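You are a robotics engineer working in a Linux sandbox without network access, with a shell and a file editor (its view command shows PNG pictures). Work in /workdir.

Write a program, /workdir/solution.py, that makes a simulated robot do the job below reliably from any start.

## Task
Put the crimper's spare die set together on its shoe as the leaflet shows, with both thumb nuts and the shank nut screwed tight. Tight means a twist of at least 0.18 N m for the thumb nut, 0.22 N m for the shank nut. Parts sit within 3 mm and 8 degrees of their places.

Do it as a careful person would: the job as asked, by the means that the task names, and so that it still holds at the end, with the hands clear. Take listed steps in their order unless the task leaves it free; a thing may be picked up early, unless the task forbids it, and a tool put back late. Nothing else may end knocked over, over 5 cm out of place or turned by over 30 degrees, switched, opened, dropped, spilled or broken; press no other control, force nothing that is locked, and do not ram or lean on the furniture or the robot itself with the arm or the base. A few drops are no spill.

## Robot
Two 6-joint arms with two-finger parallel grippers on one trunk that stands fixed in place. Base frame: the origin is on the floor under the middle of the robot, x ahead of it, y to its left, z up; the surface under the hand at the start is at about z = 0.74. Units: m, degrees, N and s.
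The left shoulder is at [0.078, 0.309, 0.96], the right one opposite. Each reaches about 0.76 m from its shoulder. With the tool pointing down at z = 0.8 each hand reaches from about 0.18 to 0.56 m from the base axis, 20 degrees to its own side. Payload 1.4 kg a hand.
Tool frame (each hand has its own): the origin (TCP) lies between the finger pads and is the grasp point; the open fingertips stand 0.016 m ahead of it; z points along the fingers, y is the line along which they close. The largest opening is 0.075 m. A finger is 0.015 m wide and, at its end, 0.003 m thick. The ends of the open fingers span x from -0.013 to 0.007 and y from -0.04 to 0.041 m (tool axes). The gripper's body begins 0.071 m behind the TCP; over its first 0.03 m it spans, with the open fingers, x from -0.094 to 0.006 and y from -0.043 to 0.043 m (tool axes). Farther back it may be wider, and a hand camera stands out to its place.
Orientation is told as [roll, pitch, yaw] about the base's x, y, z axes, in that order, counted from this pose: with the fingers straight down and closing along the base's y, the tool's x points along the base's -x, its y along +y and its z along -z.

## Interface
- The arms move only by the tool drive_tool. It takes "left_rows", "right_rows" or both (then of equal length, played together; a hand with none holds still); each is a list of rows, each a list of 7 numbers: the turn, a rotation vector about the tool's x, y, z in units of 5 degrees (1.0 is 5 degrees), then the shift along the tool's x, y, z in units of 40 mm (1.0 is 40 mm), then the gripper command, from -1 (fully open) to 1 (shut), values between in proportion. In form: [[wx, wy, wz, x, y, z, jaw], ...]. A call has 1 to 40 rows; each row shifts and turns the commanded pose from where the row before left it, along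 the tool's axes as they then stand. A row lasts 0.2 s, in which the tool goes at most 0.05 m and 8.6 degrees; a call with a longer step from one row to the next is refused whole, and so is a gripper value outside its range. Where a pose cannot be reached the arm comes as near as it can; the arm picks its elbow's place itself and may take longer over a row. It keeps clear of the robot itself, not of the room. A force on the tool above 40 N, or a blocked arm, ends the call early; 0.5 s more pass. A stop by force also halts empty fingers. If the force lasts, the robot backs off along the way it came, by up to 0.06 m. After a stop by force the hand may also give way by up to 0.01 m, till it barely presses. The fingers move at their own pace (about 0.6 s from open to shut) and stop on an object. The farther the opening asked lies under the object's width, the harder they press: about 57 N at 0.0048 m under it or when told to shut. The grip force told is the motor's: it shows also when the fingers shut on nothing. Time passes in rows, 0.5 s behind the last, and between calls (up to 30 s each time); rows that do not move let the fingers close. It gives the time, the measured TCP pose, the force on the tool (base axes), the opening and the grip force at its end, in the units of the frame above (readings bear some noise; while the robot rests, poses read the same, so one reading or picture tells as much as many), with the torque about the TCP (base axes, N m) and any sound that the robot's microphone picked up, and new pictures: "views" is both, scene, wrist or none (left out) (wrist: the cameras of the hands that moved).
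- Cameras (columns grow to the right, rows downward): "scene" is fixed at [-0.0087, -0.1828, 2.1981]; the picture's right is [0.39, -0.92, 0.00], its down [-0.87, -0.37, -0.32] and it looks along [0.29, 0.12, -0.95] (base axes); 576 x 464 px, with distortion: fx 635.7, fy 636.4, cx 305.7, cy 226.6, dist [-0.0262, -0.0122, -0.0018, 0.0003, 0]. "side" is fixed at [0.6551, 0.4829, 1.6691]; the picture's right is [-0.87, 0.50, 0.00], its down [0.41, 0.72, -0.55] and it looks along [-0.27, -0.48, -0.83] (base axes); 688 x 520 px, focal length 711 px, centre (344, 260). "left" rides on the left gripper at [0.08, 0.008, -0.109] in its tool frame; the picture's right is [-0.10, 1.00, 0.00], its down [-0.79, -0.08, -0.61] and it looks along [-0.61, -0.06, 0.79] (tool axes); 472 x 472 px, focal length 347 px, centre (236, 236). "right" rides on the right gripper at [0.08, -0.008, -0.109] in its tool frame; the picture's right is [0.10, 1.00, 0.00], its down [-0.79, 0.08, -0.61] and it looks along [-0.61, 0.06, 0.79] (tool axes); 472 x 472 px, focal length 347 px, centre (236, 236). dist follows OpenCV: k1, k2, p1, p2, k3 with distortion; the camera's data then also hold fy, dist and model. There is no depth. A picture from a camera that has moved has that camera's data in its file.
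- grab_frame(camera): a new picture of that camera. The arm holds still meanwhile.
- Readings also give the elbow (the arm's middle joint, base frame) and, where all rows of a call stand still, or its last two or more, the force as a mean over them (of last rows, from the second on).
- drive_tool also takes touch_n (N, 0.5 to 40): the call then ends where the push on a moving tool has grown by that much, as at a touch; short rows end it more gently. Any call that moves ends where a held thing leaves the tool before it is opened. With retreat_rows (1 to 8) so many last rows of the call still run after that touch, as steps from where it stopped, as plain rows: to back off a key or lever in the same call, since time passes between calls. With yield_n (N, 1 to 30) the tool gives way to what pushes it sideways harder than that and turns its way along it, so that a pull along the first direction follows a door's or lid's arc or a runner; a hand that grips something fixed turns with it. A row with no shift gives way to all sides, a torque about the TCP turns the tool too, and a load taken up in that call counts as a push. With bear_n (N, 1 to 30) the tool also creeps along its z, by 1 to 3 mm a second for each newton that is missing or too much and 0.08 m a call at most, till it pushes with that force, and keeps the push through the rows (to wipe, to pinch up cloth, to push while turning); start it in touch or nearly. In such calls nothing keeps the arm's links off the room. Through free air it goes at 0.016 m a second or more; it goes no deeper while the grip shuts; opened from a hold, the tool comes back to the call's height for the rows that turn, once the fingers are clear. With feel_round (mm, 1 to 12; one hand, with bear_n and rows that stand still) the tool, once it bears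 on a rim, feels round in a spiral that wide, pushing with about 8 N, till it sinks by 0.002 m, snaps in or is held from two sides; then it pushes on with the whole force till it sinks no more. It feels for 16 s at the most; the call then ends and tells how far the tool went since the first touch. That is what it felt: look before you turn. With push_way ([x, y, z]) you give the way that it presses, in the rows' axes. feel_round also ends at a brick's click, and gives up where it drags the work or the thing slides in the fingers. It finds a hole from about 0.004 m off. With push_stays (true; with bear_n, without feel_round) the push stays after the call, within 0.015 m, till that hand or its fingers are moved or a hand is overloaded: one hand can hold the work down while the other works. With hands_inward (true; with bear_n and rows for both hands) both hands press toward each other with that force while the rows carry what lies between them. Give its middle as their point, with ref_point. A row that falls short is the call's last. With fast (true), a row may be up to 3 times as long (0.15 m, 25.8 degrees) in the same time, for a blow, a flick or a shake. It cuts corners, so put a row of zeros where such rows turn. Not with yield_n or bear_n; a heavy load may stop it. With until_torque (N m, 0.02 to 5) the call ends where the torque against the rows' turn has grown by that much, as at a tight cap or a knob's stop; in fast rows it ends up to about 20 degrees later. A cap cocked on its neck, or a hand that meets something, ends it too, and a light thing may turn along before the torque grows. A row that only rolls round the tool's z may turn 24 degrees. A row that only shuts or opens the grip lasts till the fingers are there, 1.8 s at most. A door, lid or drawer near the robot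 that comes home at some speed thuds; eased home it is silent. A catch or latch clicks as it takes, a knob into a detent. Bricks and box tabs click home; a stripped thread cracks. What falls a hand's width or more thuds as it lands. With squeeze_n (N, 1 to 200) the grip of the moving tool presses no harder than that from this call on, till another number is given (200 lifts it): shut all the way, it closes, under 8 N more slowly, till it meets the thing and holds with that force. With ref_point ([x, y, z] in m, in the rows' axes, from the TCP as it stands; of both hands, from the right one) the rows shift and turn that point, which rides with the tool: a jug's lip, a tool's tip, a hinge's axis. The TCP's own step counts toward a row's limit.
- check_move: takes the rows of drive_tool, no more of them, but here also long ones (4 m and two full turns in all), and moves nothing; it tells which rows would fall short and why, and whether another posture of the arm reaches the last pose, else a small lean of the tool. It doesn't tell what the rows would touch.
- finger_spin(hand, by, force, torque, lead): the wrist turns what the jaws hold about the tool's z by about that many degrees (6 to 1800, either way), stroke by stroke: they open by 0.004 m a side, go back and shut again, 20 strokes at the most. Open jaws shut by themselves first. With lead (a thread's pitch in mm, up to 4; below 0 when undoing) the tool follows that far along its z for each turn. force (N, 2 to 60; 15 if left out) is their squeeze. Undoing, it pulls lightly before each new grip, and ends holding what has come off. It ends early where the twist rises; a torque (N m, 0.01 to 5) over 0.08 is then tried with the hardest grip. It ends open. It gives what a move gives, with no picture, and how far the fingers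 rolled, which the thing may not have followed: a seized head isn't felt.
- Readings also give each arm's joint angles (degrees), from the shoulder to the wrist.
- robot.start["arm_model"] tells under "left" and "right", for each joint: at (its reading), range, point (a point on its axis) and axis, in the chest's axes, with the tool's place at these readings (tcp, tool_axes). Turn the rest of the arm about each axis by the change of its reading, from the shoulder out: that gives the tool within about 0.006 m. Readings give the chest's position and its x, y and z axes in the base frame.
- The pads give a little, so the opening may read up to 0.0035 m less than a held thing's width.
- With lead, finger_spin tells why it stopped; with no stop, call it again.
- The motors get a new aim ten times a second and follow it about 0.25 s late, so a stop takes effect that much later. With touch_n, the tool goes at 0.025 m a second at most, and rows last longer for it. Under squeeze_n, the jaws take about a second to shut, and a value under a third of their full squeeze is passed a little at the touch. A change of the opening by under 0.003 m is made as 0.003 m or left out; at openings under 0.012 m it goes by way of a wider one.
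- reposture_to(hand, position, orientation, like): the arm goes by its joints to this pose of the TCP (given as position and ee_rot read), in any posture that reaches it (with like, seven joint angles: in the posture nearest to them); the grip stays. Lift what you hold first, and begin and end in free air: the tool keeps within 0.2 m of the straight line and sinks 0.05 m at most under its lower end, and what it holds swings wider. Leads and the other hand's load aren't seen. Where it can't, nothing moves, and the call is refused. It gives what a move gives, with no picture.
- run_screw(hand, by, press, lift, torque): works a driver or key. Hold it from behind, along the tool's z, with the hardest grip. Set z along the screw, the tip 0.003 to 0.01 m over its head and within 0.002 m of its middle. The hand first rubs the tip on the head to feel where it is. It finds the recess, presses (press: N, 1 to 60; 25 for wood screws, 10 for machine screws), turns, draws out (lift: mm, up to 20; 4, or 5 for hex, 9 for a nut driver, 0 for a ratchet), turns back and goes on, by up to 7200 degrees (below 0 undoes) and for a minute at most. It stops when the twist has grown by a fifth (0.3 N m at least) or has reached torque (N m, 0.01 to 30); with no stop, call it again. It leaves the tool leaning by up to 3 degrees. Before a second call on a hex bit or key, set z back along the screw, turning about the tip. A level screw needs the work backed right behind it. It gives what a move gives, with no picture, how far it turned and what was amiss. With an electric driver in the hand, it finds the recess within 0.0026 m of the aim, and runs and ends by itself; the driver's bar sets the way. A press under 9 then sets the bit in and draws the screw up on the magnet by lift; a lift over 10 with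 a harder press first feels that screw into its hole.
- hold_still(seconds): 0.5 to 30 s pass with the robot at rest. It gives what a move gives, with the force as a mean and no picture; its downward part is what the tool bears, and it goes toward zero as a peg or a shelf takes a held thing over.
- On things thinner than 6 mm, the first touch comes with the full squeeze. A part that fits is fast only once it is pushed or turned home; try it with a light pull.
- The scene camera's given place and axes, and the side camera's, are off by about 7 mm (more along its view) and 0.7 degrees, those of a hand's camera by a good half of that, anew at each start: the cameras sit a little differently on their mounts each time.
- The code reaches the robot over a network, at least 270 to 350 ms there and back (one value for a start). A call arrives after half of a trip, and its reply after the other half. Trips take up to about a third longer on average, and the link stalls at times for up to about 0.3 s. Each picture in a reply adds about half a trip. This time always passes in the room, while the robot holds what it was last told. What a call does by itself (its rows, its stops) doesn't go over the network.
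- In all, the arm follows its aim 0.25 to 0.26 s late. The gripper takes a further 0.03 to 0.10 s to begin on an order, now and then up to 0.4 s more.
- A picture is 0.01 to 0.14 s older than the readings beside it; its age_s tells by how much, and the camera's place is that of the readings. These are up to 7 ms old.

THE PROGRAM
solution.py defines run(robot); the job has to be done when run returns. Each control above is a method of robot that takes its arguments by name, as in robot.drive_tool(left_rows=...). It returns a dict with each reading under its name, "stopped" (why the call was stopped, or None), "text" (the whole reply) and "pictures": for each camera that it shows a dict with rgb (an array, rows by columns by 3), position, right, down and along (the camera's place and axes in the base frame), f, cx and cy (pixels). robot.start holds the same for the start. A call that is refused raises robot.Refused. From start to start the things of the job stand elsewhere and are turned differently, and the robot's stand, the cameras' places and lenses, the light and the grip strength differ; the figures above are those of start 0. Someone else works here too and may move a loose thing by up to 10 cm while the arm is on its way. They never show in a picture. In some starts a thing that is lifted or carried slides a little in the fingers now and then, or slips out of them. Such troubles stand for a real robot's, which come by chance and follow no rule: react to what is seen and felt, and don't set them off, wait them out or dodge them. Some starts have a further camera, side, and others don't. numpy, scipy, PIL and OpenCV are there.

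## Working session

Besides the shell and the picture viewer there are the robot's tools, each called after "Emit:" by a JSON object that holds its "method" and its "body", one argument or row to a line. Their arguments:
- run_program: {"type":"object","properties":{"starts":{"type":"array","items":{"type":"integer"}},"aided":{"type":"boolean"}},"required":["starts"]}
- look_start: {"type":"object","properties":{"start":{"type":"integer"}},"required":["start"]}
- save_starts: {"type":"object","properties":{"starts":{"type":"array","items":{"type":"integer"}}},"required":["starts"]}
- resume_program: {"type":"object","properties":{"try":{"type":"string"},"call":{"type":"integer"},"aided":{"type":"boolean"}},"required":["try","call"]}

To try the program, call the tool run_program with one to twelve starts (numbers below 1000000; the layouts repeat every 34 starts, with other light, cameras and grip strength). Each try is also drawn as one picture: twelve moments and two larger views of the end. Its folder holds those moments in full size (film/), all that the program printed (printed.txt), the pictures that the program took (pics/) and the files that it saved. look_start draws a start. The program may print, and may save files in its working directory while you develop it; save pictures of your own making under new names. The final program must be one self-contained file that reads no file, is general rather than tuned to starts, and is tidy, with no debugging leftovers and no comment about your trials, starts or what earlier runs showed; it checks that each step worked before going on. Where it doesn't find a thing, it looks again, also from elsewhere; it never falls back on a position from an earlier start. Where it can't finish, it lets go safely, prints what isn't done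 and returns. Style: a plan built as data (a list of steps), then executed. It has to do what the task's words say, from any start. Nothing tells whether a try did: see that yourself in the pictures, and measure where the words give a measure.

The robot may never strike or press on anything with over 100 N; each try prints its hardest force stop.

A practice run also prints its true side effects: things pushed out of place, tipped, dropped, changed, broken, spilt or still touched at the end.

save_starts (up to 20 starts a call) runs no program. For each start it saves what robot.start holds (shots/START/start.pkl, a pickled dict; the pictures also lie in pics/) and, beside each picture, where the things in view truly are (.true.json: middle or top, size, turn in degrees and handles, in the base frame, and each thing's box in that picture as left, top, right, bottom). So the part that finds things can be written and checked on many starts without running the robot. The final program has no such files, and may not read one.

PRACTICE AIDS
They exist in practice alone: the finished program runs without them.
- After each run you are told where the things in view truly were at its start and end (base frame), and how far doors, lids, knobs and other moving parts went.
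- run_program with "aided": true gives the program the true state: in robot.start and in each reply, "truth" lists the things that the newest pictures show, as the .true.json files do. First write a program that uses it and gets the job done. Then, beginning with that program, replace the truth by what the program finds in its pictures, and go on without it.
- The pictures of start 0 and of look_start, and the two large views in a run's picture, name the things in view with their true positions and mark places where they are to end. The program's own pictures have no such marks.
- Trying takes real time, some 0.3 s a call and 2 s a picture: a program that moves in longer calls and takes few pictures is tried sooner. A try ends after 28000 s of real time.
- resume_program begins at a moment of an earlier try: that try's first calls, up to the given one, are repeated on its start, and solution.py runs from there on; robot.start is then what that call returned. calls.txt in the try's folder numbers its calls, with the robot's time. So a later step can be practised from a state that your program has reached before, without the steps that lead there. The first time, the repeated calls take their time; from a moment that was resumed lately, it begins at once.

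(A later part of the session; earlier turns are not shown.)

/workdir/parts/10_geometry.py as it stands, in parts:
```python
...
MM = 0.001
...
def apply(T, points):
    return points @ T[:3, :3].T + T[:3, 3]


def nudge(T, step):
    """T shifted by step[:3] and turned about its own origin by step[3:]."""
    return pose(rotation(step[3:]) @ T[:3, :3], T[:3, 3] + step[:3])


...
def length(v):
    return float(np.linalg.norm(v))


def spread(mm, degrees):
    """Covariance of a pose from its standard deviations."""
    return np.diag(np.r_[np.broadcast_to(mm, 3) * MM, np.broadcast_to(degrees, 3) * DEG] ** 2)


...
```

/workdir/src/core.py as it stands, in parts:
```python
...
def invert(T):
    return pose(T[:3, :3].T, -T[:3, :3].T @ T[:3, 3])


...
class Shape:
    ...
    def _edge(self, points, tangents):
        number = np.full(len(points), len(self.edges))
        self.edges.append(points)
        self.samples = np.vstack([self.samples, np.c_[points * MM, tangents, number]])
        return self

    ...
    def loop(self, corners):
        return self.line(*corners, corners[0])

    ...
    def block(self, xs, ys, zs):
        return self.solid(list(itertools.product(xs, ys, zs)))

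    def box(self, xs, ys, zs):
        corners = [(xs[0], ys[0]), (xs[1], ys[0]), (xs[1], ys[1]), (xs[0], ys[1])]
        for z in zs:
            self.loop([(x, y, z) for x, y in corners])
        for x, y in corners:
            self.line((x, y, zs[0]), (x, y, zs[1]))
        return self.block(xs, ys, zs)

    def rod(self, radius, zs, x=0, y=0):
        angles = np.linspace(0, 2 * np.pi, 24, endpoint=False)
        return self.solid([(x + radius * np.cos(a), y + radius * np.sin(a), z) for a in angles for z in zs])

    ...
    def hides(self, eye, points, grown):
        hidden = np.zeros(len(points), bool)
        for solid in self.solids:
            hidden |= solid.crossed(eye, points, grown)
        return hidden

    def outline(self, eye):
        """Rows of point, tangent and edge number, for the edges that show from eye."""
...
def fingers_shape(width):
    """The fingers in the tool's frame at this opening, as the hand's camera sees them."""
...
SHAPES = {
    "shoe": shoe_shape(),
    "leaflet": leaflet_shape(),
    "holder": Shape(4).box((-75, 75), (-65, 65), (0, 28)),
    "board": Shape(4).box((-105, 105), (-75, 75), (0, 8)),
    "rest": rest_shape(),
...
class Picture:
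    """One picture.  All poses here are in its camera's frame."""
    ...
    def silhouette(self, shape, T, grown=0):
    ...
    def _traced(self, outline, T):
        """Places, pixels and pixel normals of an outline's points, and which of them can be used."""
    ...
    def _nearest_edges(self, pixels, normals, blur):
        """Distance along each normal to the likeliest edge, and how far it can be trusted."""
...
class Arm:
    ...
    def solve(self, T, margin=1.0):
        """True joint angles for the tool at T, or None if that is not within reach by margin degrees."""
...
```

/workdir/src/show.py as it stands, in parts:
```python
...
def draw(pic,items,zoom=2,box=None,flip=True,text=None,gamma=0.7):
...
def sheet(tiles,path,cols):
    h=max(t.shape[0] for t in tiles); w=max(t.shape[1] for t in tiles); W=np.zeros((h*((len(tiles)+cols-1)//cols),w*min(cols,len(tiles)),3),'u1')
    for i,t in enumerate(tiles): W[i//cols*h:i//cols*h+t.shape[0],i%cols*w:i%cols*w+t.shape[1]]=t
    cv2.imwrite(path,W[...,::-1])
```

```bash
cd /workdir; cat parts/80_worker.py dev/hooks.py dev/exp1.py build.py src/show.py; grep -v '!!' runs/007_start0/printed.txt | cut -c1-200
```

```text
# ------------------------------------------------------------------ handling

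class Worker:
    """The moves that the steps are made of."""

    def __init__(self, robot):
        self.robot, self.world = robot, World(robot)
        self.busy = list(self.world.arms)
        self.margin = 32

    def travel(self, arm, q):
        """Go to q through free air, with the other arm out of the way."""
        for other in self.busy:
            if other is not arm:
                self.park(other)
        self.busy = [arm]
        arm.move(route(arm, self.world.terrain(), q, self.margin))

    def park(self, arm):
        outward = 1 if arm.side == "left" else -1
        q = np.array([outward * 62, 0, 100, 76, 0, 0]) * DEG
        arm.move(route(arm, self.world.terrain(), q, self.margin))

    def view(self, target, arms=None, distances=(0.2, 0.25, 0.31, 0.38), avoid=()):
        arm, q = viewpoint(self.world, self.world.terrain(), target, arms or self.world.arms, distances,
                           self.margin, avoid)
        arm.opening = Arm.OPEN
        self.travel(arm, q)
        return arm, self.world.look(arm)

    @staticmethod
    def upright_path(arm, T, start, end):
        """Joint angles for the tool going straight from start to end mm above T."""
        return [arm.reach(raised(T, height)) for height in np.linspace(start, end, int(abs(end - start) / 12) + 2)[1:]]

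    def settle(self, arm, T):
        """Come down onto T, each joint always arriving from the same side so that its play is the same."""
        swing = np.array([0.5, 0, 0, 0, 0.5, 0.7]) * DEG
        arm.drive(arm.rows([arm.reach(raised(T, 8)) - swing, arm.reach(raised(T, 5)), arm.reach(T)], 0.5) + arm.pause())
        arm.aim = nudge(arm.aim, gap(arm.pose, T))

    def pick(self, part, hold):
        arm, world = hold.arm, self.world
        in_part = invert(part.pose) @ hold.part @ hold.grip.T

        def sight():
            before = part.pose
            world.look(arm)
            if part.match is None or length(gap(part.pose, before)[:3]) > 12 * MM:
                raise Trouble(f"the {part.kind.name} is not where it was")

        arm.opening = hold.opening
        self.travel(arm, arm.reach(raised(part.pose @ in_part, 35)))
        sight()
        spare = (hold.opening / MM - hold.grip.pinch.width) / 2
        for _ in range(3 if spare < 8 else 0):
            self.settle(arm, raised(part.pose @ in_part, 20))
            sight()
            if length(gap(arm.pose, part.pose @ in_part)[:2]) < 1 * MM:
                break
        for _ in range(3):
            arm.move([arm.reach(raised(part.pose @ in_part, 12))])
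            arm.drive(arm.rows([arm.reach(part.pose @ in_part)], 0.4) + arm.pause())
            miss = gap(arm.pose, forward(arm.side, arm.wanted))
            arm.aim = nudge(arm.aim, miss)
            sight()
            if length(gap(arm.pose, part.pose @ in_part)[:3]) < 1.5 * MM:
                break
        part.T = part.T @ invert(part.pose) @ part.pose @ in_part @ invert(hold.grip.T)
        self.grasp(arm, part, hold.grip)
        top = forward(arm.side, arm.wanted)
        arm.move(self.upright_path(arm, top, 0, 35), 0.4)
        self.check_hold(arm)

    def grasp(self, arm, part, grip):
        """Shut the fingers on a part, which squares it up between them."""
        arm.drive(arm.relax() + arm.fingers(0.0) + arm.pause(2))
        if not -4.5 < arm.width / MM - grip.pinch.width < 2:
            raise Trouble(f"the {part.kind.name} is not between the fingers")
        T = invert(arm.pose) @ part.pose
        centre = np.array(grip.pinch.centre) * MM
        across = np.cross(Y, np.cross(T[:3, 2], Y)) if part.kind.round else Y
        now = T[:3, 2] if part.kind.round else T[:3, :3] @ grip.pinch.axis
        R = rotation(np.cross(now, across / length(across))) @ T[:3, :3]
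        T = pose(R, apply(T, centre) * (1, 0, 1) - R @ centre)
        self.world.filter.attach(part, arm.joints, T, spread((0.8, 0.3, 0.8), (1, 2, 1)))
        arm.held, arm.grip = part, grip

    def check_hold(self, arm):
        """Look how the part sits in the fingers."""
        part = arm.held
        if arm.width / MM > arm.grip.pinch.width - 4.5:
            for mm, degrees in ((0.3, 0.7), (3, 6)):
                self.world.filter.loosen(part, spread((mm, 0.05, mm), (degrees / 4, degrees, degrees / 4)))
                self.world.look(arm)
                if part.match:
                    return
        raise Trouble(f"the {part.kind.name} has slipped")

    def release(self, arm, opening):
        part = arm.held
        self.world.put(part, part.pose, spread(1.5, 2))
        arm.held = None
        arm.drive(arm.relax() + arm.fingers(opening) + arm.pause(2))

    def lower(self, seat, hold):
        """Bring the held part over its seat and down into it."""
        arm, part = hold.arm, hold.arm.held
        variant = invert(seat.pose) @ hold.part

        def tool():
            return seat.pose @ variant @ invert(part.T)

        def miss():
            return gap(part.pose, seat.pose @ variant)

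        reach = np.abs(part.shape.corners[:, :2]).max()
        self.travel(arm, arm.reach(raised(tool(), seat.entry + 16)))
        self.check_hold(arm)
        for attempt in range(5):
            self.settle(arm, raised(tool(), seat.entry + 3))
            self.check_hold(arm)
            off = length(miss()[:2]) + (0 if part.kind.round else abs(miss()[5]) * reach)
            print("   align", (miss()[:3] / MM).round(2), (miss()[3:] / DEG).round(2))
            if off < seat.play * MM * (0.6 + 0.15 * attempt):
                break
        T = raised(forward(arm.side, arm.wanted), -seat.entry - 3) @ np.eye(4)
        return T, miss
# ---- development hooks (never part of the final program)
import sys, pickle, time
sys.path.insert(0, '/workdir/src')
import show
np.set_printoptions(linewidth=220, suppress=True, precision=2)
TRUE_NAME = {'die block': 'die block', 'die clamp': 'clamp', 'thumb nut': 'thumb nut', 'strip stop pin': 'stop pin', 'guide pillar': 'pillar', 'die spring': 'spring', 'punch plate': 'punch plate', 'curling punch': 'punch', 'shank nut': 'shank nut', 'pin holder': 'holder', 'die parts board': 'board', 'plate rest': 'rest'}
class Spy:
    def __init__(s, robot):
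        s._r = robot; s.start = robot.start; s.Refused = robot.Refused; s.n = 0; s.t = 0
    def __getattr__(s, name):
        f = getattr(s._r, name)
        def call(**kw):
            r = f(**kw); s.n += 1; s.t = r.get('t', s.t)
            odd = {k: v for k, v in r.items() if k not in ('t', 'text', 'pictures', 'truth', 'taken', 'stopped') and not k.endswith(('_position', '_ee_rot', '_contact_force', '_wrist_torque', '_width', '_grip_force', 'joint angles', '_elbow')) and not k.startswith('chest')}
            if r.get('stopped') or odd: print('   !! call', s.n, name, r.get('stopped'), odd)
            return r
        return call
SNAPS = []
def snapshot(world, picture, camera, side):
    back = invert(camera.pose)
    items = [(t.shape, back @ t.pose, (0, 255, 0) if t.match else (255, 0, 255), world.in_front_of(t.shape, back @ t.pose, camera, t)) for t in world.things if t.known]
    im = show.draw(picture, items, 2 if side != 'scene' else 2, flip=side != 'scene', text='%d %s' % (world.robot.n, side))
    cv2.imwrite('ov_%04d.jpg' % world.robot.n, im[..., ::-1], [1, 85])
    SNAPS.append(dict(n=world.robot.n, side=side, camera=camera.pose, mount=camera.T, width=next((a.width for a in world.arms if a.side == side), 0), things=[(t.kind.name, t.known, t.pose, t.match.support if t.match else None) for t in world.things]))
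    pickle.dump(SNAPS, open('snaps.pkl', 'wb'))
_look = World.look
def look_and_draw(self, arm):
    picture = _look(self, arm); snapshot(self, picture, arm.camera, arm.side); return picture
World.look = look_and_draw
def seed(w, robot, shoe_xy):
    world = w.world
    world.filter.attach(world.shoe, None, shifted(*shoe_xy, TABLE) @ turned(Z, -90), spread((10, 10, .01), (.01, .01, 1))); world.shoe.known = True
    free = list(world.things)
    for t in robot.start['truth']:
        th = next((x for x in free if x.kind.name == TRUE_NAME.get(t['name'])), None)
        if th is None or t['tilt'] > 45: continue
        free.remove(th)
        z = t['foot_top_z'][0] if t['tilt'] == 0 else t['centre'][2] - th.kind.height / 2
        world.put(th, shifted(*t['centre'][:2], z) @ turned(Z, t['yaw']), spread((8, 8, .3), (.1, .1, 2)) if t['tilt'] == 0 else spread((8, 8, 3), 8))
    world.put(world.all(LEAFLET)[0], shifted(shoe_xy[0] + 0.14, shoe_xy[1], TABLE) @ turned(Z, -90), spread(1, 1))
def run(robot):
    robot = Spy(robot); w = Worker(robot); world = w.world
    seed(w, robot, (0.43, -0.085))
    for arm in world.arms:
        print('cam', world.calibrate_camera(arm, Picture(robot.start['pictures'][arm.side])))
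    for arm in world.arms:
        seen = []
        for d in (0.33, 0.26, 0.22):
            w.view(world.shoe.pose[:3, 3] + Z * 0.024, [arm], (d, d + .05, d + .1), seen); seen.append(arm.pose)
            print(arm.side, world.shoe.match and world.shoe.match.support, arm.joints.terms[0] / DEG)
    w.margin = 20
    shoe = world.shoe
    def seat(x, y, z, **k): return Seat(shoe, shifted(x * MM, y * MM, z * MM), **k)
    jobs = [(world.all(BLOCK)[0], seat(0, DIE_LINE, 19, entry=5, play=0.65))]
    for k, s in enumerate((-1, 1)): jobs.append((world.all(CLAMP)[k], seat(s * 31, DIE_LINE, 24.3, entry=20, drops=(0, 8, 14), play=0.8)))
    jobs.append((world.all(THUMB_NUT)[0], seat(-31, DIE_LINE, 34, entry=10, drops=(0,), play=0.7)))
    for part, goal in jobs:
        w.view(part.pose[:3, 3] + Z * part.kind.height / 2)
        t = time.process_time(); tr = Planner(world, part).first_transfer(goal); arm = tr.pick.arm
        tool = tr.place.part @ tr.place.grip.T
        print(part.kind.name, 'call', robot.n, 'plan %.1fs' % (time.process_time() - t), arm.side, 'direct' if tr.seat is goal else 'via', round(tr.pick.cost, 2), round(tr.place.cost, 2), 'tilt', np.arctan2(-tool[2, 0], -tool[2, 2]) / DEG, tr.place.grip.pinch.width, tr.pick.opening, tr.place.drop)
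        w.pick(part, tr.pick)
        print('  held', robot.n, arm.width, arm.reply[arm.side + '_grip_force'], gap(part.T, invert(tr.pick.grip.T)) / np.repeat([MM, DEG], 3), 'ctl', gap(arm.pose, forward(arm.side, arm.wanted)) / np.repeat([MM, DEG], 3))
        T, miss = w.lower(goal, tr.place)
        def report(tag):
            m0 = miss(); w.check_hold(arm)
            print('  ', tag, robot.n, m0[:3] / MM, miss() / np.repeat([MM, DEG], 3), arm.reply[arm.side + '_contact_force'], arm.reply[arm.side + '_wrist_torque'], 'qerr', (arm.joints.q - arm.wanted) / DEG)
        h = goal.entry + 3
        for to in sorted({max(goal.entry - 3, 0), tr.place.drop}, reverse=True):
            arm.drive(arm.rows(w.upright_path(arm, T, h, to), 0.25) + arm.pause()); h = to; report('down %d' % to)
        if not tr.place.drop:
            for push in (2, 4, 8) if part.kind is BLOCK else (2,):
                arm.drive(arm.rows([arm.wanted], 1, push) + arm.pause(2)); report('push %d' % push)
        w.release(arm, tr.place.opening)
        world.look(arm)
        arm.move(w.upright_path(arm, forward(arm.side, arm.wanted), 0, 35), 0.5)
        world.filter.loosen(part, spread((1, 1, 5), 3)); world.look(arm)
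        print('  placed', robot.n, part.match and round(part.match.support, 2), miss() / np.repeat([MM, DEG], 3))
"""Joins parts/*.py into solution.py (and core.py for offline tests); an optional dev tail is appended to solution.py only."""
import glob, sys
text = ''.join(open(f).read() for f in sorted(glob.glob('/workdir/parts/*.py')))
open('/workdir/src/core.py', 'w').write(text)
for tail in sys.argv[1:]:
    text += '\n\n' + open(tail).read()
open('/workdir/solution.py', 'w').write(text)
import cv2, numpy as np
def draw(pic,items,zoom=2,box=None,flip=True,text=None,gamma=0.7):
    im=cv2.resize(pic.rgb,None,fx=zoom,fy=zoom,interpolation=cv2.INTER_CUBIC); im=(255*(im/255.)**gamma).astype('u1'); U=[]
    for it in items:
        sh,T=it[:2]; col=it[2] if len(it)>2 else (255,0,255)
        o=pic.visible(sh,T,it[3] if len(it)>3 else ())
        if not len(o): continue
        uv=pic._traced(o,T)[1]; U.append(uv)
        for p in uv: cv2.circle(im,tuple(np.round(((p+.5)*zoom-.5)*8).astype(int).tolist()),6,col,-1,cv2.LINE_AA,3)
    if box:
        c=((U[0].min(0)+U[0].max(0))/2*zoom) if len(U) else np.array([236,236])*zoom
        im=cv2.getRectSubPix(im,(box,box),tuple((np.round(c)+.5).tolist()))
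    im=np.ascontiguousarray(im[::-1,::-1] if flip else im)
    if text: cv2.putText(im,text,(3,14),0,0.5,(0,0,0),3); cv2.putText(im,text,(3,14),0,0.5,(255,255,0),1)
    return im
def sheet(tiles,path,cols):
    h=max(t.shape[0] for t in tiles); w=max(t.shape[1] for t in tiles); W=np.zeros((h*((len(tiles)+cols-1)//cols),w*min(cols,len(tiles)),3),'u1')
    for i,t in enumerate(tiles): W[i//cols*h:i//cols*h+t.shape[0],i%cols*w:i%cols*w+t.shape[1]]=t
    cv2.imwrite(path,W[...,::-1])
cam True
cam True
left 0.7755986517142845 [-1.07  0.09 -0.51 -1.54  2.28  1.57]
left 0.7741999317237194 [-1.11  0.5  -1.19 -1.34  2.24  1.98]
left 0.7444676764011445 [-1.52  0.66 -1.34 -1.39  2.24  1.75]
right 0.8258780412340936 [ 0.87 -0.56  0.63 -2.44 -1.5   2.63]
right 0.8521208687574383 [ 1.29 -0.37  0.32 -2.27 -1.43  2.35]
right 0.8142163341987936 [ 0.55  0.05 -0.26 -2.28 -1.35  1.86]
die block call 16 plan 0.6s right direct 0.85 0.7 tilt -0.00018138954741420656 24 0.042 0
  held 30 0.0237 56.6 [ 0.93  0.2   0.51 -0.34 -0.3  -0.03] ctl [-4.26 -1.98 -6.64 -0.2   1.65  0.42]
   align [2.63 0.5  8.94] [ 0.24 -0.24 -0.38]
   align [-0.59 -0.88  5.77] [0.02 0.19 0.11]
   align [-1.03 -1.73  7.87] [-0.19  0.47  0.08]
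   align [0.88 0.73 7.68] [-0.01 -0.13 -0.27]
   align [ 0.69 -0.37  6.29] [ 0.08 -0.02  0.14]
   down 2 44 [1.41 0.4  5.14] [ 1.45  0.3   5.36  0.16 -0.37  0.12] [-0.1, 0.2, -1.6] [-0.02, 0.0, -0.01] qerr [-0.04 -0.41 -0.08  0.09  0.03 -0.22]
   down 0 46 [1.59 0.61 4.58] [ 1.45  0.41  4.38  0.16 -0.4   0.08] [0.5, -0.6, -1.6] [-0.03, 0.02, 0.06] qerr [-0.02 -0.53 -0.08  0.16  0.01 -0.2 ]
   push 2 48 [-0.16 -0.6  -2.2 ] [ 0.22 -0.65 -2.15 -0.18 -0.08 -0.34] [-1.0, -0.8, -0.5] [0.01, -0.03, 0.02] qerr [-0.02  0.05  0.4  -0.54 -0.21  0.23]
   push 4 50 [ 0.47 -0.44 -2.33] [ 0.17 -0.6  -2.23 -0.14 -0.01 -0.36] [0.9, -1.7, 3.4] [0.05, -0.08, 0.01] qerr [-0.01  0.    0.51 -0.66 -0.24  0.24]
   push 8 52 [ 0.38 -0.74 -2.83] [ 0.08 -0.59 -2.27 -0.17  0.14 -0.34] [-0.5, -0.8, 6.6] [0.14, -0.13, -0.01] qerr [ 0.01  0.07  0.42 -0.61 -0.3   0.24]
  placed 56 0.89 [ 0.25 -0.24 -2.32  0.32  1.33 -0.21]
clamp call 58 plan 1.1s right direct 1.15 0.77 tilt 0.0011187250367977943 28 0.046 0
  held 69 0.0274 57.1 [ 0.07 -0.09  0.08 -0.19 -0.44  0.36] ctl [ 1.87  0.1   0.2   0.26 -0.05  0.06]
   align [ 1.27  1.77 25.13] [0.61 0.14 0.14]
   align [ 1.14  0.28 22.73] [-0.05 -0.31 -0.2 ]
   align [ 0.23  0.04 21.94] [-0.01  0.08 -0.05]
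   down 17 79 [-0.2   0.2  18.51] [-0.42 -0.27 18.39 -0.11  0.14 -0.05] [-0.4, 0.1, 2.8] [0.07, -0.02, -0.02] qerr [ 0.    0.04 -0.39  0.58 -0.04  0.05]
   down 0 81 [-0.45 -0.87 17.71] [-0.36 -0.84 18.14 -0.21 -0.12 -0.  ] [0.3, 2.1, 10.8] [0.06, 0.01, 0.01] qerr [ 0.09 -1.38 -1.56  3.16 -0.42  0.09]
   push 2 83 [-0.57 -0.16 17.95] [-0.37 -0.15 18.22  0.02 -0.78  0.05] [0.0, 0.0, 11.9] [0.03, 0.03, 0.06] qerr [ 0.26 -2.06 -0.33  2.02 -0.7   0.21]
  placed 87 0.85 [-0.53 -0.94 18.32  5.46 -2.95 -0.08]
clamp call 89 plan 0.9s left direct 2.04 2.15 tilt 29.998360533764274 28 0.046 8
  held 104 0.027 56.7 [ 0.1   0.16  0.76 -0.41 -0.61  0.34] ctl [ 0.06  5.4  -8.17  1.44  0.45  0.55]
   align [ 1.32 -1.55 30.62] [-0.56 -0.53 -0.01]
   align [ 0.66 -1.41 24.39] [-0.72 -0.22 -0.17]
   align [-0.96  2.36 22.99] [ 0.43  0.1  -0.03]
   align [-0.3   1.12 20.53] [ 0.24 -0.07  0.04]
   align [-0.35  0.03 21.56] [-0.11  0.19  0.11]
   down 17 118 [ 0.75 -0.2  20.63] [ 1.   -0.26 20.73 -0.19 -0.14  0.18] [1.0, 0.2, 0.4] [-0.04, 0.05, 0.04] qerr [ 0.06 -0.25 -0.32  0.32  0.   -0.13]
   down 8 120 [ 1.62 -1.08 12.65] [ 1.68 -0.81 12.06 -0.06 -0.18  0.24] [-0.5, 0.5, -0.2] [0.02, 0.04, 0.04] qerr [ 0.05 -0.03 -0.82  0.55  0.02 -0.12]
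  placed 124 0.91 [ 1.8   0.45  0.66 -0.51 -0.23 -0.42]
Traceback (most recent call last):
  File "solution.py", line 1392, in run
    t = time.process_time(); tr = Planner(world, part).first_transfer(goal); arm = tr.pick.arm
                                  ~~~~~~~~~~~~~~~~~~~~~~~~~~~~~~~~~~~^^^^^^
  File "solution.py", line 1134, in first_transfer
    raise Trouble(f"no way to take the {self.kind.name} to its place")
<run_path>.Trouble: no way to take the thumb nut to its place
```

```bash
cd /workdir; ls runs/007_start0 | tr '\n' ' '; cat tmp/mont.py; cat runs/007_start0/calls.txt | sed -n 70,90p | cut -c1-200
```

```text
calls.txt film film.png ov_0003.jpg ov_0005.jpg ov_0007.jpg ov_0010.jpg ov_0012.jpg ov_0014.jpg ov_0016.jpg ov_0018.jpg ov_0021.jpg ov_0024.jpg ov_0027.jpg ov_0030.jpg ov_0032.jpg ov_0034.jpg ov_0036.jpg ov_0038.jpg ov_0040.jpg ov_0042.jpg ov_0044.jpg ov_0046.jpg ov_0048.jpg ov_0050.jpg ov_0052.jpg ov_0054.jpg ov_0056.jpg ov_0058.jpg ov_0060.jpg ov_0063.jpg ov_0066.jpg ov_0069.jpg ov_0071.jpg ov_0073.jpg ov_0075.jpg ov_0077.jpg ov_0079.jpg ov_0081.jpg ov_0083.jpg ov_0085.jpg ov_0087.jpg ov_0089.jpg ov_0092.jpg ov_0095.jpg ov_0098.jpg ov_0101.jpg ov_0104.jpg ov_0106.jpg ov_0108.jpg ov_0110.jpg ov_0112.jpg ov_0114.jpg ov_0116.jpg ov_0118.jpg ov_0120.jpg ov_0122.jpg ov_0124.jpg ov_0126.jpg pics printed.txt snaps.pkl solution.py import sys
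from PIL import Image, ImageDraw
def mont(files,out,cols=4,scale=1.0,rot=0,crop=None):
    ims=[Image.open(f).convert('RGB') for f in files]
    if crop: ims=[i.crop(crop) for i in ims]
    ims=[i.rotate(rot,expand=True).resize((int(i.width*scale),int(i.height*scale)),Image.LANCZOS) for i in ims]
    w=max(i.width for i in ims);h=max(i.height for i in ims)
    W=Image.new('RGB',(w*min(cols,len(ims)),h*((len(ims)+cols-1)//cols)))
    for k,i in enumerate(ims):
        ImageDraw.Draw(i).text((3,3),files[k].split('/')[-1],fill=(255,255,0))
        W.paste(i,((k%cols)*w,(k//cols)*h))
    W.save(out)
if __name__=='__main__':
    import argparse
    a=argparse.ArgumentParser(); a.add_argument('files',nargs='+'); a.add_argument('-o',default='/workdir/tmp/m.png'); a.add_argument('-c',type=int,default=4); a.add_argument('-s',type=float,default=1); a.add_argument('-r',type=int,default=0); a.add_argument('--crop',type=int,nargs=4)
    a=a.parse_args(); mont(a.files,a.o,a.c,a.s,a.r,a.crop)
70 116.8 s drive_tool
71 117.1 s grab_frame
72 119.2 s drive_tool
73 119.5 s grab_frame
74 121.6 s drive_tool
75 121.9 s grab_frame
76 123.9 s drive_tool
77 124.2 s grab_frame
78 125.8 s drive_tool
79 126.1 s grab_frame
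80 127.8 s drive_tool
81 128.1 s grab_frame
82 129.9 s drive_tool
83 130.2 s grab_frame
84 132.3 s drive_tool
85 132.6 s grab_frame
86 134.7 s drive_tool
87 135.0 s grab_frame
88 138.9 s drive_tool
89 139.2 s grab_frame
90 144.0 s drive_tool
```

```bash
cd /workdir; cd runs/007_start0; python ../../tmp/mont.py ov_0052.jpg ov_0077.jpg ov_0081.jpg ov_0087.jpg ov_0120.jpg ov_0126.jpg -c 3 -s 1.3 --crop 250 150 700 600 -o ../../tmp/m.png
```

```text
(no output)
```

View /workdir/tmp/m.png

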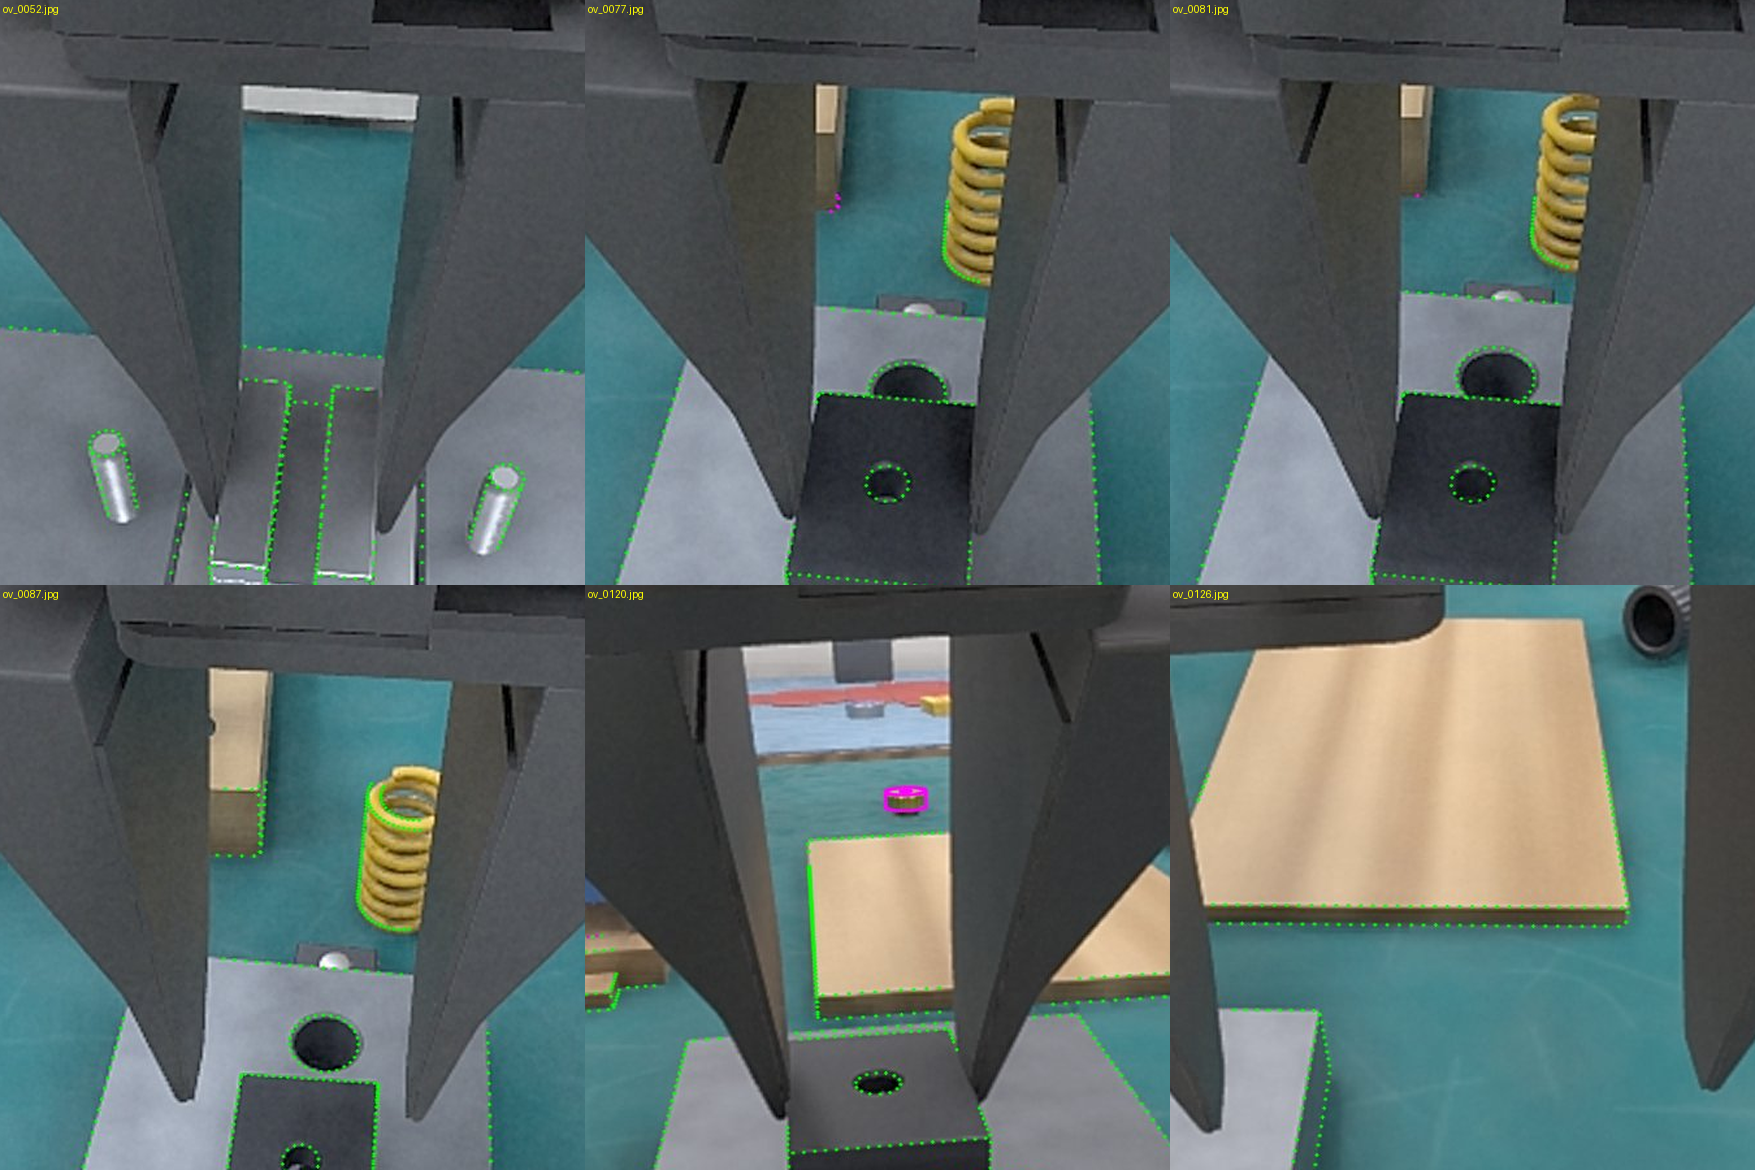

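```bash
cd /workdir; ls runs/007_start0/pics | head -80 | tr '\n' ' '; cat > tmp/z.py <<'E'
import sys,cv2,numpy as np
# z.py out zoom file:cx,cy,half ...
out=sys.argv[1]; zoom=float(sys.argv[2]); tiles=[]
for a in sys.argv[3:]:
    f,b=a.split(':'); cx,cy,h=map(int,b.split(','))
    im=cv2.imread(f)
    if 'scene' not in f and 'side' not in f and 'ov_' not in f and 'film' not in f: im=im[::-1,::-1]
    im=cv2.getRectSubPix(np.ascontiguousarray(im),(2*h,2*h),(cx-.5,cy-.5)); im=(255*(im/255.)**.6).astype('u1')
    tiles.append(cv2.resize(im,None,fx=zoom,fy=zoom,interpolation=cv2.INTER_CUBIC))
n=min(len(tiles),3); H=max(t.shape[0] for t in tiles)
W=np.zeros((H*((len(tiles)+n-1)//n),H*n,3),'u1')
for i,t in enumerate(tiles): W[i//n*H:i//n*H+t.shape[0],i%n*H:i%n*H+t.shape[1]]=t
cv2.imwrite(out,W)
E
```

```text
000_left.json 000_left.png 000_right.json 000_right.png 000_scene.json 000_scene.png 000_side.json 000_side.png 004_left.json 004_left.png 006_left.json 006_left.png 009_left.json 009_left.png 013_right.json 013_right.png 016_right.json 016_right.png 019_right.json 019_right.png 021_right.json 021_right.png 024_right.json 024_right.png 027_right.json 027_right.png 031_right.json 031_right.png 034_right.json 034_right.png 038_right.json 038_right.png 041_right.json 041_right.png 043_right.json 043_right.png 045_right.json 045_right.png 048_right.json 048_right.png 050_right.json 050_right.png 053_right.json 053_right.png 055_right.json 055_right.png 057_right.json 057_right.png 060_right.json 060_right.png 062_right.json 062_right.png 064_right.json 064_right.png 067_right.json 067_right.png 069_right.json 069_right.png 072_right.json 072_right.png 074_right.json 074_right.png 078_right.json 078_right.png 082_right.json 082_right.png 085_right.json 085_right.png 088_right.json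 088_right.png 090_right.json 090_right.png 092_right.json 092_right.png 095_right.json 095_right.png 097_right.json 097_right.png 099_right.json 099_right.png 
```

```bash
cd /workdir; cat > src/runs.py <<'E'
import glob, json, pickle, sys, cv2, numpy as np
sys.path.insert(0,'/workdir/src')
from core import *
def load(run):
    d=glob.glob('/workdir/runs/%s*'%run)[0]
    snaps=pickle.load(open(d+'/snaps.pkl','rb'))
    files=sorted([f for f in glob.glob(d+'/pics/*.png') if not f.split('/')[-1].startswith('000_')],key=lambda f:int(f.split('/')[-1].split('_')[0]))
    out={}
    for s,f in zip(snaps,files):
        s['file']=f; out[s['n']]=s
    return out
def picture(s):
    j=json.load(open(s['file'][:-4]+'.json')); j['rgb']=cv2.imread(s['file'])[...,::-1].copy()
    p=Picture(j)
    if s['side'] in('left','right'): p.free=~p.silhouette(fingers_shape(s['width']),invert(s['mount']),2)
    return p
E
cat runs/007_start0/pics/004_left.json | head -50 | tr -d ' \n'; python - <<'E'
import sys; sys.path.insert(0,'/workdir/src')
from runs import *
S=load('007')
for n in (52,54,56,58,71,81,85,87,89,106,120,122,124,126): print(n,S[n]['file'],S[n]['side'])
E
```

```text
{"position":[0.3018,0.0489,1.0382],"right":[0.7829,0.6215,0.0288],"down":[0.3545,-0.4836,0.8004],"along":[0.5114,-0.6165,-0.5988],"f":347.0,"cx":236.0,"cy":236.0,"age_s":0.106}52 /workdir/runs/007_start0/pics/064_right.png right
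54 /workdir/runs/007_start0/pics/067_right.png right
56 /workdir/runs/007_start0/pics/069_right.png right
58 /workdir/runs/007_start0/pics/072_right.png right
71 /workdir/runs/007_start0/pics/088_right.png right
81 /workdir/runs/007_start0/pics/099_right.png right
85 /workdir/runs/007_start0/pics/104_right.png right
87 /workdir/runs/007_start0/pics/106_right.png right
89 /workdir/runs/007_start0/pics/108_right.png right
106 /workdir/runs/007_start0/pics/128_left.png left
120 /workdir/runs/007_start0/pics/144_left.png left
122 /workdir/runs/007_start0/pics/146_left.png left
124 /workdir/runs/007_start0/pics/148_left.png left
126 /workdir/runs/007_start0/pics/151_left.png left
```

```bash
cd /workdir; P=runs/007_start0/pics; python tmp/z.py tmp/m.png 3.5 $P/064_right.png:230,280,80 $P/069_right.png:230,310,80 $P/104_right.png:230,270,80 $P/106_right.png:230,300,80 $P/146_left.png:230,270,80 $P/148_left.png:230,320,80
```

```text
(no output)
```

View /workdir/tmp/m.png

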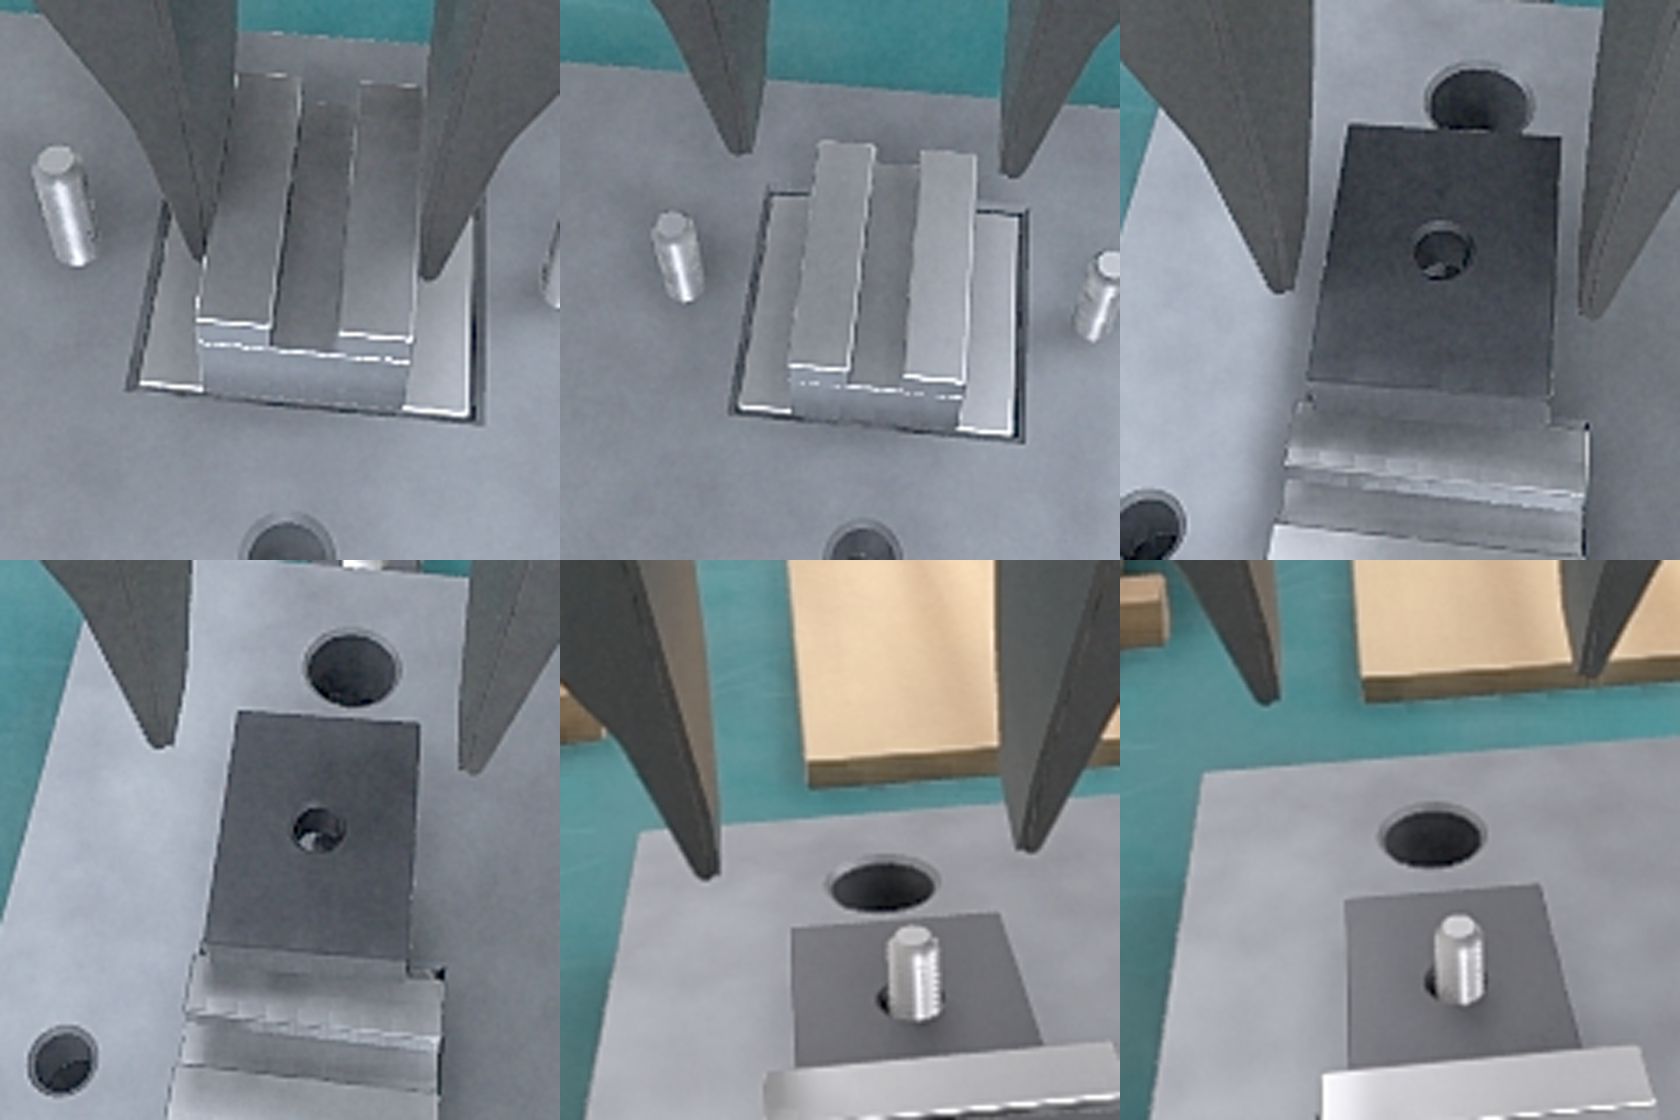

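```bash
cd /workdir; cat > src/bundle.py <<'E'
"""bundle(build, params, views): build(**params)->list of (Shape, T-in-frame); views = list of (picture, T, others)."""
from runs import *
def bundle(build,params,free,views,rounds=6,prior=2.0,verbose=True):
    params=dict(params); Ts=[v[1] for v in views]; p0=dict(params)
    for it in range(rounds):
        blur=2 if it<2 else 1
        base=build(**params); alt=[build(**{**params,k:params[k]+0.02}) for k in free]
        A=np.eye(len(free))/prior**2; b=np.array([(p0[k]-params[k])/prior**2 for k in free]); keep=[]; sup=[]
        for (pic,_,others),T in zip(views,Ts):
            eye=invert(T)[:3,3]
            def raw(sh):
                h=sh.hides; sh.hides=lambda e,p,g:np.zeros(len(p),bool); o=sh.outline(eye); del sh.hides; return o
            o=raw(base); ok=~base.hides(eye,o[:,:3],-0.12*MM)&pic._traced(o,T)[3]
            for other,U in others:
                back=invert(U); ok&=~other.hides(back[:3,3],apply(back@T,o[:,:3]),0.5*MM)
            if ok.sum()<15: keep.append(None); continue
            pts,pix,nor,_=pic._traced(o[ok],T); off,trust=pic._nearest_edges(pix,nor,blur)
            sc=nor*pic.focal; push=np.c_[sc,-(sc*pts[:,:2]).sum(1)/pts[:,2]]/pts[:,2:]
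            J=np.c_[push,np.cross(pts-T[:3,3],push)]
            K=[]
            for a in alt:
                oa=raw(a); assert len(oa)==len(o),'count changed'
                K.append((((oa[ok,:3]-o[ok,:3])@T[:3,:3].T)*push).sum(1)/0.02)
            K=np.array(K).T; w=trust/(1+(off/(.6*blur))**2)**2/.7**2
            Hjj=J.T@(J*w[:,None])+np.linalg.inv(spread(1.5,0.5)); Hjk=J.T@(K*w[:,None]); gj=J.T@(w*off)
            A+=K.T@(K*w[:,None])-Hjk.T@np.linalg.solve(Hjj,Hjk); b+=K.T@(w*off)-Hjk.T@np.linalg.solve(Hjj,gj)
            keep.append((Hjj,Hjk,gj)); sup.append(np.mean(trust*np.exp(-.5*(off/.7)**2)))
        d=np.linalg.solve(A,b)
        for k,x in zip(free,d): params[k]+=x
        for i,kp in enumerate(keep):
            if kp: Ts[i]=nudge(Ts[i],np.linalg.solve(kp[0],kp[2]-kp[1]@d))
    sd=np.sqrt(np.diag(np.linalg.inv(A)))
    if verbose: print('support %.3f'%np.mean(sup),len(sup),' '.join('%s=%.2f(%.2f)'%(k,params[k],s) for k,s in zip(free,sd)))
    return params,Ts
class Fixed(Shape):
    """Shape whose sample counts do not depend on its dimensions (for derivatives)."""
    def line(self,*c):
        for a,b in zip(np.array(c[:-1],float),np.array(c[1:],float)):
            n=max(2,round(round(length(b-a)/4+.137)*4/self.spacing)); self._edge(a+np.outer((np.arange(n)+.5)/n,b-a),np.tile((b-a)/length(b-a),(n,1)))
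        return self
    def ring(self,r,z,x=0,y=0):
        a=np.linspace(0,2*np.pi,28,endpoint=False); c,s=np.cos(a),np.sin(a)
        return self._edge(np.c_[x+r*c,y+r*s,0*c+z],np.c_[-s,c,0*c])
    def drum(self,r,zs,rims=(),x=0,y=0):
        for z in rims: self.ring(r,z,x,y)
        self.flanks.append((np.array([x,y])*MM,r*MM,np.linspace(zs[0]+.5,zs[1]-.5,12)*MM)); return self.rod(r,zs,x,y)
def views_of(S,name,index=0,lo=0,hi=1e9,maxd=0.3):
    V=[]
    for n,s in S.items():
        if not lo<=n<=hi: continue
        back=invert(s['camera']); me=[t for t in s['things'] if t[0]==name][index]
        if me[3] is None or length((back@me[2])[:3,3])>maxd: continue
        V.append((picture(s),back@me[2],[(SHAPES[t[0]],back@t[2]) for t in s['things'] if t is not me and t[1] and length((t[2]-me[2])[:3,3])<.2]))
    return V
E
cat > tmp/b1.py <<'E'
import sys; sys.path.insert(0,'/workdir/src')
from bundle import *
S=load('007'); V=views_of(S,'shoe',maxd=0.4)
def shoe(L,W,top,py,pw,pl,hx,hy,hr,sx,sy,sr,st,str_,ny,nr,mx):
    s=Fixed(3).box((-L,L),(-W,W),(0,top)).ring(nr,top,0,ny)
    s.loop([(x,py+y,top) for x,y in((-pw,-pl),(pw,-pl),(pw,pl),(-pw,pl))])
    for g in(-1,1):
        s.ring(hr,top,g*hx,hy); s.drum(sr,(top,st-1.2),(),g*sx+mx,sy).ring(str_,st,g*sx+mx,sy).block((g*100,g*122),(-11,11),(0,11))
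    return s
P=dict(L=100,W=46,top=24,py=5.3,pw=20.65,pl=18.65,hx=76,hy=5.3,hr=8.4,sx=31,sy=5.3,sr=2.9,st=44,str_=2,ny=-31.7,nr=4.3,mx=0)
for free in ([k for k in P if k!='L'],):
    p,Ts=bundle(shoe,P,free,V,8)
import show
sh=shoe(**p); show.sheet([show.draw(V[i][0],[(sh,Ts[i],(255,0,0),V[i][2])],4,flip=True)[500:1700,300:1600] for i in (9,22)],'tmp/m.png',2)
E
python tmp/b1.py
```

```text
support 0.825 51 W=45.85(0.02) top=23.72(0.09) py=5.23(0.03) pw=20.65(0.03) pl=18.50(0.03) hx=75.52(0.02) hy=5.48(0.02) hr=8.16(0.01) sx=30.91(0.02) sy=5.79(0.04) sr=3.00(0.01) st=43.41(0.11) str_=1.94(0.01) ny=-31.63(0.02) nr=4.59(0.01) mx=-0.07(0.02)
```

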